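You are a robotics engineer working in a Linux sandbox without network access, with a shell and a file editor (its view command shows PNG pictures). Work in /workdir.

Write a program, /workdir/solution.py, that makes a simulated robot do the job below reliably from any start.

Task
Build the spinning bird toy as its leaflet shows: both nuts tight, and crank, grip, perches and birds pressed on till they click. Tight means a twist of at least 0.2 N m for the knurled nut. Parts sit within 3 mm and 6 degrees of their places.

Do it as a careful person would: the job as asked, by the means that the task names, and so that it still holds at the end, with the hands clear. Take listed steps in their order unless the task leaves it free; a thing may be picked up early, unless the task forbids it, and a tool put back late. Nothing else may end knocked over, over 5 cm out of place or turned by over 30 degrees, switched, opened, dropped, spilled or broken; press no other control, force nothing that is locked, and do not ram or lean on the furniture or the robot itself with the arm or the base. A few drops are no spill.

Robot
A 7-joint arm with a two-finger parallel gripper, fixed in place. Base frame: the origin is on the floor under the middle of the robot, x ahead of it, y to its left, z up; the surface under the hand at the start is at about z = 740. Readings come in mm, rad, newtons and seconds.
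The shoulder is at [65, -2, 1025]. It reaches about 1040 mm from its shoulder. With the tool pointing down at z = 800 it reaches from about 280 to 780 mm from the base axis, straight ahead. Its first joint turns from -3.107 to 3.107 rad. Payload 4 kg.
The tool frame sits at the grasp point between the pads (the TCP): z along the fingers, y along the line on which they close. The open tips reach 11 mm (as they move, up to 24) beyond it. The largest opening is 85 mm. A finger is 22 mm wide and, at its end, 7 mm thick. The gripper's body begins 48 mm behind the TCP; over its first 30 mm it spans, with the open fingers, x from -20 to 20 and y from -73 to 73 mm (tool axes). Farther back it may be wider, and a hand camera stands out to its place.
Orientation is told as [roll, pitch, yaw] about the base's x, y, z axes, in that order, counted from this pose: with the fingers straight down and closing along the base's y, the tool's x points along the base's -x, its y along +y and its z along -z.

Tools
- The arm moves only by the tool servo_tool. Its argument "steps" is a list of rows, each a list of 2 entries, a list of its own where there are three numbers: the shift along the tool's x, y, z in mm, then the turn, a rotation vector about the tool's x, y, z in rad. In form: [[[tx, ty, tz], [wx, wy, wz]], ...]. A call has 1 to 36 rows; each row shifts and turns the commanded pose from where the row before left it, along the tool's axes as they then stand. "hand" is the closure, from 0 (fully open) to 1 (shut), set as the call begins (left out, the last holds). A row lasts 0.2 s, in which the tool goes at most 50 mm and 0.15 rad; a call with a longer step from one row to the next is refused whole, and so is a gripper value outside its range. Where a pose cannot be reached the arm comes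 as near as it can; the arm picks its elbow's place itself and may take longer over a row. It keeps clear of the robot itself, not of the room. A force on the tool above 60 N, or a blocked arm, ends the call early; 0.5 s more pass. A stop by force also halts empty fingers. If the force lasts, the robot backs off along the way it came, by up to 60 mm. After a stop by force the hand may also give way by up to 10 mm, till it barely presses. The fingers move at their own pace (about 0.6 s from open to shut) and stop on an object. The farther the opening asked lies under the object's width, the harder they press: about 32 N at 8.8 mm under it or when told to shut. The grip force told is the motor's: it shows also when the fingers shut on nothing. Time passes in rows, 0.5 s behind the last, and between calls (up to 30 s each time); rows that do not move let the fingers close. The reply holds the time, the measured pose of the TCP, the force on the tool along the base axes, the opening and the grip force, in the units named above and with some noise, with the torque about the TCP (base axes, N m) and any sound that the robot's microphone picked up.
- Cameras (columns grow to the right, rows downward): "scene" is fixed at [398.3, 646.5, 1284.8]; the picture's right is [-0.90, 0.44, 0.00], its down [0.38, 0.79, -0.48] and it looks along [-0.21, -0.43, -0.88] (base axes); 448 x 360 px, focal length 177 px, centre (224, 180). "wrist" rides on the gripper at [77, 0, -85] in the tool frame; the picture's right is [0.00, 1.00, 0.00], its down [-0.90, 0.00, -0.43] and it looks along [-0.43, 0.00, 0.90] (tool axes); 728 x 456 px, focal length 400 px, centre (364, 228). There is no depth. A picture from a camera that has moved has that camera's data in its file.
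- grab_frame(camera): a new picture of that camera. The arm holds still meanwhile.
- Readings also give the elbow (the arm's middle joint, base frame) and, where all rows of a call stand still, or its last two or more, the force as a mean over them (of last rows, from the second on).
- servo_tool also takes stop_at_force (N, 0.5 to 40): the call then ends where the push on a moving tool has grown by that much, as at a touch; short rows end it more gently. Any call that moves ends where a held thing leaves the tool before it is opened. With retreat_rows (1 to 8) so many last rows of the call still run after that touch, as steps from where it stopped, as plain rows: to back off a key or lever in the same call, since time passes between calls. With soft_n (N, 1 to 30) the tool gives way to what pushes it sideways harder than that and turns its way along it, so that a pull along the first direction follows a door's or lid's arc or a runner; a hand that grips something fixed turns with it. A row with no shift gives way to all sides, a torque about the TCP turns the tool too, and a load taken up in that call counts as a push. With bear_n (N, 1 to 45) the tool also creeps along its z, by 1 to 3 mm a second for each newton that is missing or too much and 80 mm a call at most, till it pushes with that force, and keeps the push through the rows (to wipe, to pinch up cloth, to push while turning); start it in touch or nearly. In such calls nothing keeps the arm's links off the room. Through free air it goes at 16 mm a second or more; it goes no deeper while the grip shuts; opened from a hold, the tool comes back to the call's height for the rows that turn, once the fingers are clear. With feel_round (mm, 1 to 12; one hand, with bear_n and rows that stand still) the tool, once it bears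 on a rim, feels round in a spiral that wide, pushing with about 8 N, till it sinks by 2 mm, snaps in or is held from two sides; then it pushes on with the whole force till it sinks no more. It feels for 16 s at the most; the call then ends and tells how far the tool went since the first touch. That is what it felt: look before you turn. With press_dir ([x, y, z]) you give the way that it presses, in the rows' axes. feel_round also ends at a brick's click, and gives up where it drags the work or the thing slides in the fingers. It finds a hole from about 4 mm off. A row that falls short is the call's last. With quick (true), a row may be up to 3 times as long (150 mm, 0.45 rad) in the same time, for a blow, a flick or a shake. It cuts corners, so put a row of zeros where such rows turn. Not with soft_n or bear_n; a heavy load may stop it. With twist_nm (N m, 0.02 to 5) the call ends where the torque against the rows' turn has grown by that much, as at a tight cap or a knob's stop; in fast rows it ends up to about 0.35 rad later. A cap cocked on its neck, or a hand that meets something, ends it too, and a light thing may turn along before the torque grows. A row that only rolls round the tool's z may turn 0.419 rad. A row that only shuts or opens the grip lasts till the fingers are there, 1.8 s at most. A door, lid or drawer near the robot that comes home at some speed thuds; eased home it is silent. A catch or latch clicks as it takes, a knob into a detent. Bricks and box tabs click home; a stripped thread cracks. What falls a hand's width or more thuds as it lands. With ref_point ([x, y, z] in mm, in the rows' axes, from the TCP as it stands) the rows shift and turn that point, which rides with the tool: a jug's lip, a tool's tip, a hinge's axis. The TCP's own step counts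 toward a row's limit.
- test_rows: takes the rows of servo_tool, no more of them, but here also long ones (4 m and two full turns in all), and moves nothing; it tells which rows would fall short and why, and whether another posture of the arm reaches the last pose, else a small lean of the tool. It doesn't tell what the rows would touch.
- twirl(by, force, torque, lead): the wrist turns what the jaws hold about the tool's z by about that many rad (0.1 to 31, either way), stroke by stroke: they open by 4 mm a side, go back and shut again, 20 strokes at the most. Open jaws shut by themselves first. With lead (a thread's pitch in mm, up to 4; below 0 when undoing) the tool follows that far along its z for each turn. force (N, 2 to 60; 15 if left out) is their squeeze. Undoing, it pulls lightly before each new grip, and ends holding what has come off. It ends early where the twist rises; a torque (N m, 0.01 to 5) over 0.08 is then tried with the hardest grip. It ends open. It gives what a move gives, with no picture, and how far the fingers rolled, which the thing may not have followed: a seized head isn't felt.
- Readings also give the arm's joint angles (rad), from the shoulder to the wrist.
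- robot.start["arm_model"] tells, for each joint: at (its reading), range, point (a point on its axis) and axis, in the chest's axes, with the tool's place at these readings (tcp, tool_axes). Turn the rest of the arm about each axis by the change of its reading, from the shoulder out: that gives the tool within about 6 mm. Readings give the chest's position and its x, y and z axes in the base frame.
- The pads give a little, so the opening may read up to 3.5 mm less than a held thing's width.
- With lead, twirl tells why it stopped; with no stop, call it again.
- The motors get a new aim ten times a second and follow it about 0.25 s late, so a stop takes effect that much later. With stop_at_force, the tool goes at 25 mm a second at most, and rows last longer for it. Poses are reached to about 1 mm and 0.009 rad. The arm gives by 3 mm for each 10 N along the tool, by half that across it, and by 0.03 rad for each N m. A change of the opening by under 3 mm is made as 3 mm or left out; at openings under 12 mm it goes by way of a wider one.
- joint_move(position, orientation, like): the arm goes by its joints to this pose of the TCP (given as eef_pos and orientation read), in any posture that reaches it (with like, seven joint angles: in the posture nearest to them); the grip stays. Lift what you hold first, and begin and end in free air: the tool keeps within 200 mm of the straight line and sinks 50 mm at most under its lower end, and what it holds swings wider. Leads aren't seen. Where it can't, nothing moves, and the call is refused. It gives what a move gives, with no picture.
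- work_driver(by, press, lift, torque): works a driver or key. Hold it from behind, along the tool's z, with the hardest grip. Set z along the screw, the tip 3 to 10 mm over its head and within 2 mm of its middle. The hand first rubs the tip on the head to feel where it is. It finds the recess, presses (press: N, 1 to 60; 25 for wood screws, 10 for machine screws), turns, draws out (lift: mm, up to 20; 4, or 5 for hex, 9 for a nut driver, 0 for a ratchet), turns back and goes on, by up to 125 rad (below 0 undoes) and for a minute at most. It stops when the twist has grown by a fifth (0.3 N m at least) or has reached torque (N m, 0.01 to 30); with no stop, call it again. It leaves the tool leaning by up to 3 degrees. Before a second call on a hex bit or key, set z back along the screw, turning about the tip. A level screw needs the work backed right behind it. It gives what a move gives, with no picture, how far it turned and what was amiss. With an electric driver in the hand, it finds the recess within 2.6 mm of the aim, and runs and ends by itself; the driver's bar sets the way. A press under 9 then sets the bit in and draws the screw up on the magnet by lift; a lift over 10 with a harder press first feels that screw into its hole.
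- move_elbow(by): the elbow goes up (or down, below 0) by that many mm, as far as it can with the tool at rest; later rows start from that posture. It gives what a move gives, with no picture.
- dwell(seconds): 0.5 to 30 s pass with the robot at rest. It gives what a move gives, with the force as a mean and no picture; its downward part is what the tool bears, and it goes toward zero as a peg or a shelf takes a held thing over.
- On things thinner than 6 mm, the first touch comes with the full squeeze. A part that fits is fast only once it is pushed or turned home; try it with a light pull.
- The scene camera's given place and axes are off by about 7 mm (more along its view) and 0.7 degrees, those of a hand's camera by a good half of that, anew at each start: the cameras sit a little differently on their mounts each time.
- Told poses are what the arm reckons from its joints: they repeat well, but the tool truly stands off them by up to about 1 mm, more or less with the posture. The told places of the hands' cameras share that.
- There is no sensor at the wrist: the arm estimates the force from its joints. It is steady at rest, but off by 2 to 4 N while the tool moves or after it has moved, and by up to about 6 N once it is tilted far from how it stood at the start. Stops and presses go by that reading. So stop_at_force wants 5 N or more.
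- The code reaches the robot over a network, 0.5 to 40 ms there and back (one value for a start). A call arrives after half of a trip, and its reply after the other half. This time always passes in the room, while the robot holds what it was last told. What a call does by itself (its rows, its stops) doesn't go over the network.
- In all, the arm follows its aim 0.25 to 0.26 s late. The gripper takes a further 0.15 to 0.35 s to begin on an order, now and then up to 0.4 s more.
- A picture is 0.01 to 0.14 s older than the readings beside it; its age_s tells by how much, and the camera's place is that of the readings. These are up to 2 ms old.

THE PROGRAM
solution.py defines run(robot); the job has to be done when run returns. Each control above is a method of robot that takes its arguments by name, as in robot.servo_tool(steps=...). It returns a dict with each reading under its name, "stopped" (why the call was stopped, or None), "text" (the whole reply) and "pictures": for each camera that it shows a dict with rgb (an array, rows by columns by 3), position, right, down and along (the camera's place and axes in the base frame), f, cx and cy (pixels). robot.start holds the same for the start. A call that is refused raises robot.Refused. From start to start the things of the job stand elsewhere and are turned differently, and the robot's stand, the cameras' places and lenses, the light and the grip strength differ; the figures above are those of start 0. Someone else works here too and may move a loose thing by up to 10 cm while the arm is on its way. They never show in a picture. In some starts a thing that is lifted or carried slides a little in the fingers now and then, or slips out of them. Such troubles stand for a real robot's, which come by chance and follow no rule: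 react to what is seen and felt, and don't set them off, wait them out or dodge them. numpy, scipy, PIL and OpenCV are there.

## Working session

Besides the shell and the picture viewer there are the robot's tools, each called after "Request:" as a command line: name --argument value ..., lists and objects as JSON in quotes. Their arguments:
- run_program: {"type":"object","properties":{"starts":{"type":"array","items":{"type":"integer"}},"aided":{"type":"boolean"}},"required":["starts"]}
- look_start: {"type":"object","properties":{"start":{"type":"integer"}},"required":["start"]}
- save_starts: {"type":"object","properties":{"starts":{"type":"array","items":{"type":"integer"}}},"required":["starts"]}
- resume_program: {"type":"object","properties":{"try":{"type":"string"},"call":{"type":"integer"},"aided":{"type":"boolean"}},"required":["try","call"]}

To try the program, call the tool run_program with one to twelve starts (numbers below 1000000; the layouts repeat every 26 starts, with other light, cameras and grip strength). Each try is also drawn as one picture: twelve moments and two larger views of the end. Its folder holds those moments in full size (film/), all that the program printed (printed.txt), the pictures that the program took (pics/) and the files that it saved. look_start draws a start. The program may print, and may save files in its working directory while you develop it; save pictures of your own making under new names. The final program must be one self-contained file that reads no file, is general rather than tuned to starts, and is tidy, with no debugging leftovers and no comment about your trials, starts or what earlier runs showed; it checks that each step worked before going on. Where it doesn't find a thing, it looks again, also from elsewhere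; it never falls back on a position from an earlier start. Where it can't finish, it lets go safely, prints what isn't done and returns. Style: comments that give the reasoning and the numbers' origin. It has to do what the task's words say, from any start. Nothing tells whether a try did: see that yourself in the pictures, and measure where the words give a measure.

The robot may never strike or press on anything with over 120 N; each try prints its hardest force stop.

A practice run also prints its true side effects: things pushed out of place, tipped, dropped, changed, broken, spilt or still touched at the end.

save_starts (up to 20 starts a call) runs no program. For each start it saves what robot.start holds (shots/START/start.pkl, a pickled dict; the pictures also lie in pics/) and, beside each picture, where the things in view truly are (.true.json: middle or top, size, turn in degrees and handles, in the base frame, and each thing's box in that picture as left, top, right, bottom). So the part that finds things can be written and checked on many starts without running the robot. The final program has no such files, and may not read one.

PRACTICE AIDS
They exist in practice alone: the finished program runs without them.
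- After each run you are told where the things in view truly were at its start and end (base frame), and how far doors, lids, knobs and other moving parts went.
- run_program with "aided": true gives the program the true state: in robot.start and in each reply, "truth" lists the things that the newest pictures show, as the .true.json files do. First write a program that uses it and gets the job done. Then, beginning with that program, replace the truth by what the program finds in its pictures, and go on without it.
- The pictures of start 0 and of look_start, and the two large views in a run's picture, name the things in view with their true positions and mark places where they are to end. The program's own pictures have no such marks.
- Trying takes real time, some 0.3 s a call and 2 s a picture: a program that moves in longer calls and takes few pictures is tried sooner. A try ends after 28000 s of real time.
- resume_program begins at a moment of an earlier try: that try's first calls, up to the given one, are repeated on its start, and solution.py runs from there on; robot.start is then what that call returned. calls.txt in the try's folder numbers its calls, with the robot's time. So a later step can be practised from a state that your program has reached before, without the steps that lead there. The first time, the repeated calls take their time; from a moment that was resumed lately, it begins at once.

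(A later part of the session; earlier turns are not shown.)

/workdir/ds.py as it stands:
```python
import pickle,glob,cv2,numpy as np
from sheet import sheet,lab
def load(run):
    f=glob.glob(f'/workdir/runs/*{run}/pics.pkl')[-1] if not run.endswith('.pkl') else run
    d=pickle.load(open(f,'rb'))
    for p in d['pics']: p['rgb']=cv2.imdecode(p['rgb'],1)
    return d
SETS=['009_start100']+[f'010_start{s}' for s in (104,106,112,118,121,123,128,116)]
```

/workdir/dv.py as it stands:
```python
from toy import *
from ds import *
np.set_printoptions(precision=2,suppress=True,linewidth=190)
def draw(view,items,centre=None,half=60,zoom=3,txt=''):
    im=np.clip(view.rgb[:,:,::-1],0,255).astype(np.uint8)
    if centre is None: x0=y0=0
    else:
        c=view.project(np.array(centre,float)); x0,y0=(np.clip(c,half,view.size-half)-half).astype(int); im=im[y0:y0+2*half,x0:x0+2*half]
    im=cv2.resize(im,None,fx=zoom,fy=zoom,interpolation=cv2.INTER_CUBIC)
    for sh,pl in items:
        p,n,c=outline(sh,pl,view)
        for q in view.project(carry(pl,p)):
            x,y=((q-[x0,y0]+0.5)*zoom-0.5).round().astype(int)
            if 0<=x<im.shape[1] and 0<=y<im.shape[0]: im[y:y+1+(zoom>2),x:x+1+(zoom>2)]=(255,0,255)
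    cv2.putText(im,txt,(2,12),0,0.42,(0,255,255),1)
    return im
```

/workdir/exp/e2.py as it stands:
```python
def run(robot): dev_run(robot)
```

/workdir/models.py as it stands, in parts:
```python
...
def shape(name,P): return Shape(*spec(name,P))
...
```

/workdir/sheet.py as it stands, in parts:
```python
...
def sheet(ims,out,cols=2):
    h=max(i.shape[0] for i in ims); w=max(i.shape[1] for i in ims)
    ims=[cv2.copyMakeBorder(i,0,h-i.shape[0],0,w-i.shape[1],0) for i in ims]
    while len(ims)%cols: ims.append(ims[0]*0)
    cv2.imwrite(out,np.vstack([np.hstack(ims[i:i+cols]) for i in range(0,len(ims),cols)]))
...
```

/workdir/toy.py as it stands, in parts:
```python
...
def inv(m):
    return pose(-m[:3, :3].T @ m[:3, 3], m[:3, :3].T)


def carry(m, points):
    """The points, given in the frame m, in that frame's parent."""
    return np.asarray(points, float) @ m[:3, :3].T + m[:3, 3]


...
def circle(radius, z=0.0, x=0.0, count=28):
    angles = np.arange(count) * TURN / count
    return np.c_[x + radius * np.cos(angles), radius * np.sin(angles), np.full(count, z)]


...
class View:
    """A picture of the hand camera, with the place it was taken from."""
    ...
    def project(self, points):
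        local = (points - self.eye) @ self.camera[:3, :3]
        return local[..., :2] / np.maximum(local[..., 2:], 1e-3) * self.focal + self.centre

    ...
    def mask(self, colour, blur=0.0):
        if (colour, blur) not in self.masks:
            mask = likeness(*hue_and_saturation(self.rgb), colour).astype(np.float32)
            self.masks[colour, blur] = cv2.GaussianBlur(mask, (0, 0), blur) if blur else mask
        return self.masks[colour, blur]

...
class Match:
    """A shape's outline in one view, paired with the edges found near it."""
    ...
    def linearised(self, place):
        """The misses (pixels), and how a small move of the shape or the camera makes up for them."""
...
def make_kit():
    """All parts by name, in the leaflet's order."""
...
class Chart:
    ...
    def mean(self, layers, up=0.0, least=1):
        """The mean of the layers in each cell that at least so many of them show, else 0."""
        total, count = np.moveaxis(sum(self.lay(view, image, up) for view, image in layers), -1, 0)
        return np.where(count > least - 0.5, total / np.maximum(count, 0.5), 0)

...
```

View /workdir/v/s.png

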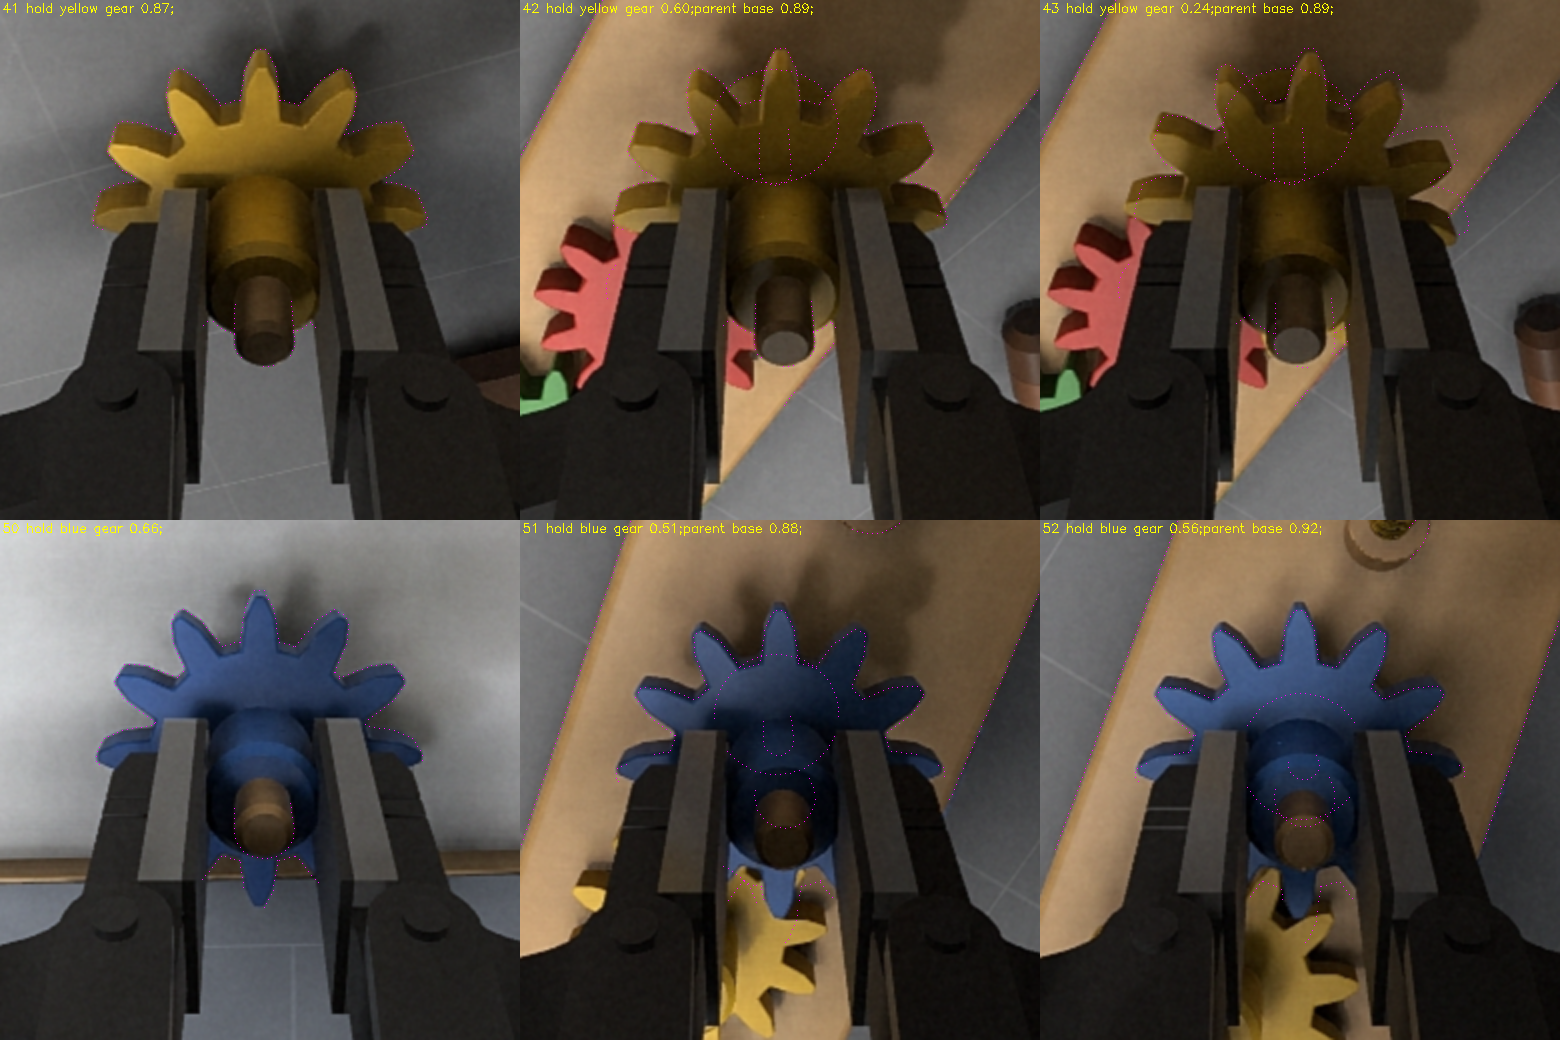

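```bash
cd /workdir && cat > t18.py <<'EOF'
from dv import *
kit=make_kit(); d=load('016_start118'); ims=[]
for i,n in ((42,'yellow gear'),(50,'blue gear'),(51,'blue gear')):
    p=d['pics'][i]; v=View(p,p['width'],p['m']); raw=cv2.GaussianBlur(p['rgb'].astype(np.float32),(0,0),0.6)
    print(i,raw.mean((0,1))/v.rgb.mean((0,1)))
    j={42:41,50:50,51:50}[i]; q=d['pics'][j]; held=inv(View(q,q['width'],q['m']).tool)@q['fits'][0][1]; pl=v.tool@held
    m=Match(kit[n].shape,pl,v,2); mis,_,_=m.linearised(pl); px=v.project(carry(pl,m.points))
    x0,y0=(v.project(carry(pl,kit[n].shape.middle))-130).astype(int)
    im=cv2.resize(np.clip(v.rgb[y0:y0+260,x0:x0+260,::-1]*1.3,0,255).astype(np.uint8),None,fx=2,fy=2)
    for q,s,e in zip(px,m.sure,mis): cv2.circle(im,tuple(((q-[x0,y0])*2+0.5).astype(int)),2,(0,0,255) if s<0.4 else (0,255,0) if abs(e)<0.9 else (255,0,255) if e>0 else (255,255,0),-1)
    ims+=[im]; ims.append(cv2.resize((np.dstack([v.mask(kit[n].shape.colour)[y0:y0+260,x0:x0+260]]*3)*255).astype(np.uint8),None,fx=2,fy=2))
sheet(ims[::2]+ims[1::2],'v/s.png',3)
C=[]
for p in d['pics'][::4]:
    v=View(p,p['width'],p['m']); C.append(p['rgb'].mean((0,1))/v.rgb.mean((0,1)))
C=np.array(C); print(np.percentile(C,[0,10,50,90,100],axis=0))
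EOF
python3 t18.py
```

```text
42 [1.01 0.99 1.  ]
50 [1.06 1.   0.94]
51 [1.01 1.   0.99]
[[1.   0.99 0.92]
 [1.01 1.   0.94]
 [1.01 1.   0.99]
 [1.05 1.   1.  ]
 [1.07 1.   1.  ]]
```

View /workdir/v/s.png

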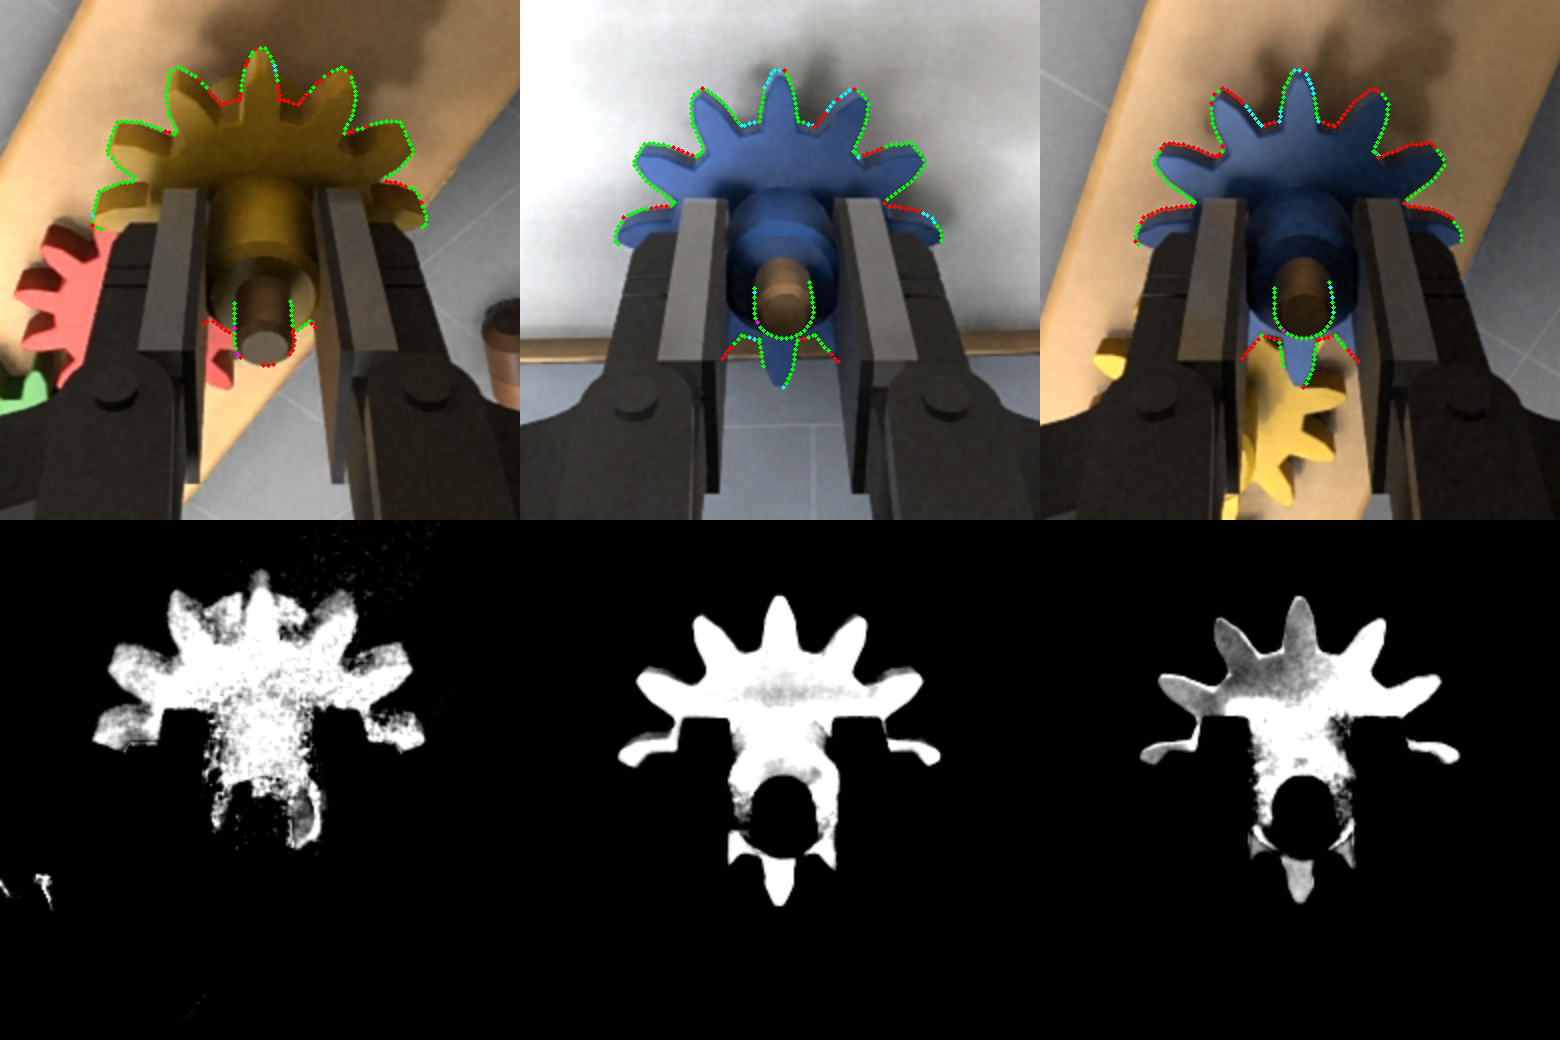

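```bash
cd /workdir && wc -l src/*.py exp/dev.py exp/e2.py build.py && cat build.py && cat src/p1_geom.py src/p2_parts.py
```

```text
    93 src/p1_geom.py
   155 src/p2_parts.py
   182 src/p3_arm.py
   319 src/p4_vision.py
   167 src/p5_room.py
   301 src/p6_plan.py
   221 src/p7_find.py
   316 src/p8_observe.py
   409 src/p9_build.py
    51 exp/dev.py
     1 exp/e2.py
     5 build.py
  2220 total
import glob,sys
code=''.join(open(f).read() for f in sorted(glob.glob('/workdir/src/p*.py')))
open('/workdir/toy.py','w').write(code)
for f in sys.argv[1:]: code+='\n\n'+open(f).read()
open('/workdir/solution.py','w').write(code)
import copy
import functools
import itertools

import cv2
import numpy as np
from scipy.optimize import least_squares
from scipy.spatial import ConvexHull, cKDTree
from scipy.spatial.transform import Rotation

# ----------------------------------------------------------------------------------------------
# Poses: 4 x 4 matrices, mm and rad
# ----------------------------------------------------------------------------------------------

X, Y, Z = np.eye(3)
TURN = 2 * np.pi
DOWN = np.diag([-1.0, 1.0, -1.0])    # the tool's axes at the told orientation [0, 0, 0]
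rad = np.radians


def pose(position=(0, 0, 0), axes=np.eye(3)):
    m = np.eye(4)
    m[:3, :3], m[:3, 3] = axes, position
    return m


def rot(vector):
    return cv2.Rodrigues(np.asarray(vector, float))[0]


def rotvec(axes):
    return Rotation.from_matrix(axes[..., :3, :3]).as_rotvec()


def turned(vector):
    return pose(axes=rot(vector))


def spins(count):
    return np.array([turned(Z * TURN * k / count) for k in range(count)])


def inv(m):
    return pose(-m[:3, :3].T @ m[:3, 3], m[:3, :3].T)


def carry(m, points):
    """The points, given in the frame m, in that frame's parent."""
    return np.asarray(points, float) @ m[:3, :3].T + m[:3, 3]


def moved(m, shift):
    """The pose m, shifted along its parent's axes."""
    return pose(m[:3, 3] + shift, m[:3, :3])


def unit(v):
    v = np.asarray(v, float)
    return v / (np.linalg.norm(v, axis=-1, keepdims=True) + 1e-12)


def length(v):
    return np.linalg.norm(v, axis=-1)


def wrap(angle, period=TURN):
    return (angle + period / 2) % period - period / 2


def heading(v):
    return np.arctan2(v[..., 1], v[..., 0])


def level(angle):
    """The level unit vector with that heading."""
    return np.array([np.cos(angle), np.sin(angle), 0.0])


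def angle_between(a, b):
    return np.arccos(np.clip(np.sum(unit(a) * unit(b), axis=-1), -1, 1))


def swing(a, b):
    """The shortest turn that takes the direction a to b, as a rotation vector."""
    axis = np.cross(a, b)
    if length(axis) < 1e-9:
        axis = np.cross(a, X if abs(unit(a)[0]) < 0.9 else Y)
    return unit(axis) * angle_between(a, b)


def apart(a, b):
    """Distance and angle between two poses."""
    return length(a[:3, 3] - b[:3, 3]), length(rotvec(a[:3, :3].T @ b[:3, :3]))


# ----------------------------------------------------------------------------------------------
# The kit: shapes as measured in close pictures, each in its own frame with z up as it is mounted
# ----------------------------------------------------------------------------------------------

TABLE_Z = 740.0
BOARD_HALF, BOARD_THICK = np.array([430.0, 165.0]), 10.0
# The hand camera in the tool frame as told (columns: right, down, along); calibrated at each start.
MOUNT = pose([76.85, 0, -84.35], rot(Y * -0.4457) @ rot(Z * np.pi / 2))


def circle(radius, z=0.0, x=0.0, count=28):
    angles = np.arange(count) * TURN / count
    return np.c_[x + radius * np.cos(angles), radius * np.sin(angles), np.full(count, z)]


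def cylinder(radius, bottom, top, chamfer=0.0, x=0.0):
    rings = [circle(radius, bottom, x), circle(radius - chamfer, top, x)]
    if chamfer:
        rings.append(circle(radius, top - chamfer, x))
    return np.vstack(rings)


def slab(x0, x1, half, bottom, top, corner=0.0):
    """A plate with rounded corners."""
    ring = circle(corner, count=16) @ rot(Z * TURN / 32).T * [1, 1, 0]
    side = circle(1, count=16) @ rot(Z * TURN / 32).T > 0
    ring[:, 0] += np.where(side[:, 0], x1 - corner, x0 + corner)
    ring[:, 1] += np.where(side[:, 1], half - corner, corner - half)
    return np.vstack([ring + Z * bottom, ring + Z * top])


def mirrored(points):
    points = np.array(points, float)
    return np.vstack([points, points[points[:, 1] != 0] * [1, -1, 1]])


class Shape:
    """Convex pieces (colour, corners), and circles on level faces (colour, x, z, radius, facing)."""

    def __init__(self, pieces, circles=()):
        self.pieces, self.circles = pieces, circles
        self.colours = np.array([colour for colour, _ in pieces])
        self.colour = pieces[0][0]
        hulls = [ConvexHull(corners) for _, corners in pieces]
        planes = [np.unique(np.round(hull.equations, 3), axis=0) for hull in hulls]
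        self.planes = np.vstack(planes)
        self.firsts = np.cumsum([0] + [len(p) for p in planes[:-1]])
        self.corners = np.vstack([corners for _, corners in pieces])
        self.middle = (self.corners.min(0) + self.corners.max(0)) / 2
        self.radius = length(self.corners - self.middle).max()
        self.hulls, self.skins = hulls, {}

    def centroid(self):
        return self.facets[0].mean(axis=0)

    def skin(self, spacing=2.5):
        """Points on the pieces' surfaces, and the piece that each belongs to."""
        if spacing not in self.skins:
            points, owners = [], []
            for index, hull in enumerate(self.hulls):
                found = []
                for a, b, c in hull.points[hull.simplices]:
                    n = int(max(length(a - b), length(b - c), length(c - a)) / spacing * 1.5) + 1
                    i, j = np.triu_indices(n + 1)
                    found.append(a + np.outer(i, b - a) / n + np.outer(n - j, c - a) / n)
                found = np.vstack(found)
                keep = np.unique(np.round(found / spacing), axis=0, return_index=True)[1]
                points.append(found[keep])
                owners.append(np.full(len(keep), index))
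            self.skins[spacing] = np.vstack(points), np.concatenate(owners)
        return self.skins[spacing]

    def facets(self):
        """Points strewn evenly over the outer surface, with their normals and colours."""
        corners = np.vstack([hull.points[hull.simplices] for hull in self.hulls])
        normals = np.vstack([hull.equations[:, :3] for hull in self.hulls])
        colours = np.repeat(self.colours, [len(hull.simplices) for hull in self.hulls])
        areas = length(np.cross(corners[:, 1] - corners[:, 0], corners[:, 2] - corners[:, 0]))
        random = np.random.default_rng(0)
        chosen = random.choice(len(areas), 1000, p=areas / areas.sum())
        points = np.sum(random.dirichlet(np.ones(3), len(chosen))[..., None] * corners[chosen], axis=1)
        outer = [k for k, (point, normal) in enumerate(zip(points, normals[chosen]))
                 if self.hits(point + 0.1 * normal, normal[None]).min() > 4][:260]
        return points[outer], normals[chosen[outer]], colours[chosen[outer]]

    def hits(self, eye, rays):
        """How far along each ray (rows) each piece (columns) is met; infinite for a miss."""
        slope = rays @ self.planes[:, :3].T
        reach = -(self.planes[:, :3] @ eye + self.planes[:, 3]) / np.where(slope == 0, 1e-12, slope)
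        enter = np.maximum.reduceat(np.where(slope < 0, reach, -np.inf), self.firsts, axis=1)
        leave = np.minimum.reduceat(np.where(slope >= 0, reach, np.inf), self.firsts, axis=1)
        return np.where((enter < leave) & (leave > 0), enter, np.inf)


# The base's frame lies in the middle of its top face, with x from the green to the blue pin.
PINS = {"green": -77.8, "red": -21.1, "yellow": 27.6, "blue": 76.3}
STUDS = (-125.8, 125.8)
BASE_HEIGHT, WASHER, PIN_TOP, POST_TOP, STUD_TOP = 20.8, 1.0, 18.0, 14.0, 35.0
BRIDGE_THICK, HUB_TOP, PEG, NUT_HEIGHT = 8.0, 27.0, 10.0, 14.0
CRANK_THROW, CRANK_TOP = 28.0, 21.0
TEETH = {"green": 16, "red": 12, "yellow": 12, "blue": 12}      # module 4
PERCHES = {"blue": 30.0, "yellow": 65.0, "red": 100.0}          # lengths without the peg

# Pieces of the colour "plain" hide things and are in the way, but show no usable edge.
BASE = Shape(
    [("wood", np.vstack([slab(-142.7, 142.7, 41.9, -12, -1.8, 2.7), slab(-141, 141, 40, -1, 0, 2.7)])),
     ("plain", slab(-141, 141, 40, -BASE_HEIGHT, -12, 2.7))]
    + [("metal", cylinder(2.9, 0, PIN_TOP - 0.4, 0.5, x)) for x in PINS.values()]
    + [("post", cylinder(7.9, 0, POST_TOP, 0.5, x)) for x in STUDS]
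    + [("metal", cylinder(3.9, POST_TOP, STUD_TOP - 0.5, 0.7, x)) for x in STUDS],
    [(colour, x, 0, 13.0, 1) for colour, x in PINS.items()])
BRIDGE = Shape(
    [("walnut", slab(-141, 141, 17.2, BRIDGE_THICK - 0.5, BRIDGE_THICK, 8.5)),
     ("plain", slab(-140.5, 140.5, 16.7, 0, BRIDGE_THICK - 0.5, 8.5))],
    [("hole", x, BRIDGE_THICK, 9.65, 1) for x in PINS.values()]
    + [("hole", x, BRIDGE_THICK, 4.6, 1) for x in STUDS])
NUT = Shape([("metal", cylinder(12.7, 3.6, NUT_HEIGHT - 0.2, 0.2)), ("plain", cylinder(8.5, 0, 3.6))],
            [("hole", 0, NUT_HEIGHT - 0.2, 4.15, 1), ("hole", 0, 0, 4.15, -1), ("metal", 0, 0, 8.5, -1)])
GRIP = Shape([("brown", cylinder(7.9, 0, 23.8, 3.2))])
CRANK = Shape([("green", cylinder(9.1, 0, 13.3)),
               ("green", np.vstack([slab(-9.1, 9, 9.1, 13.3, CRANK_TOP - 0.1, 4.6),
                                    slab(20, 34.8, 6.9, 13.3, CRANK_TOP - 0.1, 4.6)])),
               ("wood", cylinder(3.05, CRANK_TOP, CRANK_TOP + PEG, 0.7, CRANK_THROW))])


def gear_shape(colour):
    pitch = 2.0 * TEETH[colour]
    tooth = mirrored([[pitch + out, half, z] for out, half in ((-6, 3.35), (0.3, 2.45), (3.5, 0.9))
                      for z in (0, 7.9)])
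    return Shape([(colour, cylinder(pitch - 5.2, 0, 7.9)), (colour, cylinder(9.35, 7.9, HUB_TOP, 1.75)),
                  ("wood", cylinder(4, HUB_TOP, HUB_TOP + PEG, 0.75))]
                 + [(colour, tooth @ rot(Z * TURN * k / TEETH[colour]).T) for k in range(TEETH[colour])])


def perch_shape(colour):
    top = PERCHES[colour]
    return Shape([(colour, cylinder(7.5, 0, top, 0.4)), ("wood", cylinder(4, top, top + PEG, 0.75))])


def bird_shape(colour):
    """Socket, body, head, tail, beak and wings; x points to the beak."""
    body = [[-13.4, 0, 14.8], [-17, 0, 19], [13.3, 0, 15.7], [15.8, 0, 20.8], [0.2, 2.9, 25.9],
            [0, 5.4, 9.6], [-9.9, 9, 15.7], [13.3, 6.9, 16.2], [-9.3, 8, 10.4], [8.2, 7.7, 10.2],
            [5.7, 6.2, 24], [-6.2, 6.8, 22.5]]
    head = [[5.8, 0, 22.7], [9.1, 0, 30.3], [17.7, 0, 23.7], [17.5, 0, 29.4], [15, 4, 32],
            [14.3, 4, 18.9], [9.1, 4.4, 29.3], [18.9, 3.6, 26.9]]
    tail = [[-12, 3.5, 16.9], [-10.9, 3, 20.6], [-27, 6.2, 26], [-25.8, 6, 28.2]]
    beak = [[26.3, 0, 26.9], [17.6, 3.2, 26.4], [16.9, 0, 25.2], [17.3, 0, 29.5]]
    wing = np.array([[-15.3, 7.2, 22.1], [6.5, 9.2, 22.1], [-3.9, 9.2, 12.9], [-5, 8.9, 18.2]])
    return Shape([(colour, cylinder(8.05, 0, 10.6))] + [(colour, mirrored(p)) for p in (body, head, tail)]
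                 + [("orange", mirrored(beak)), ("white", wing), ("white", wing * [1, -1, 1])])
```

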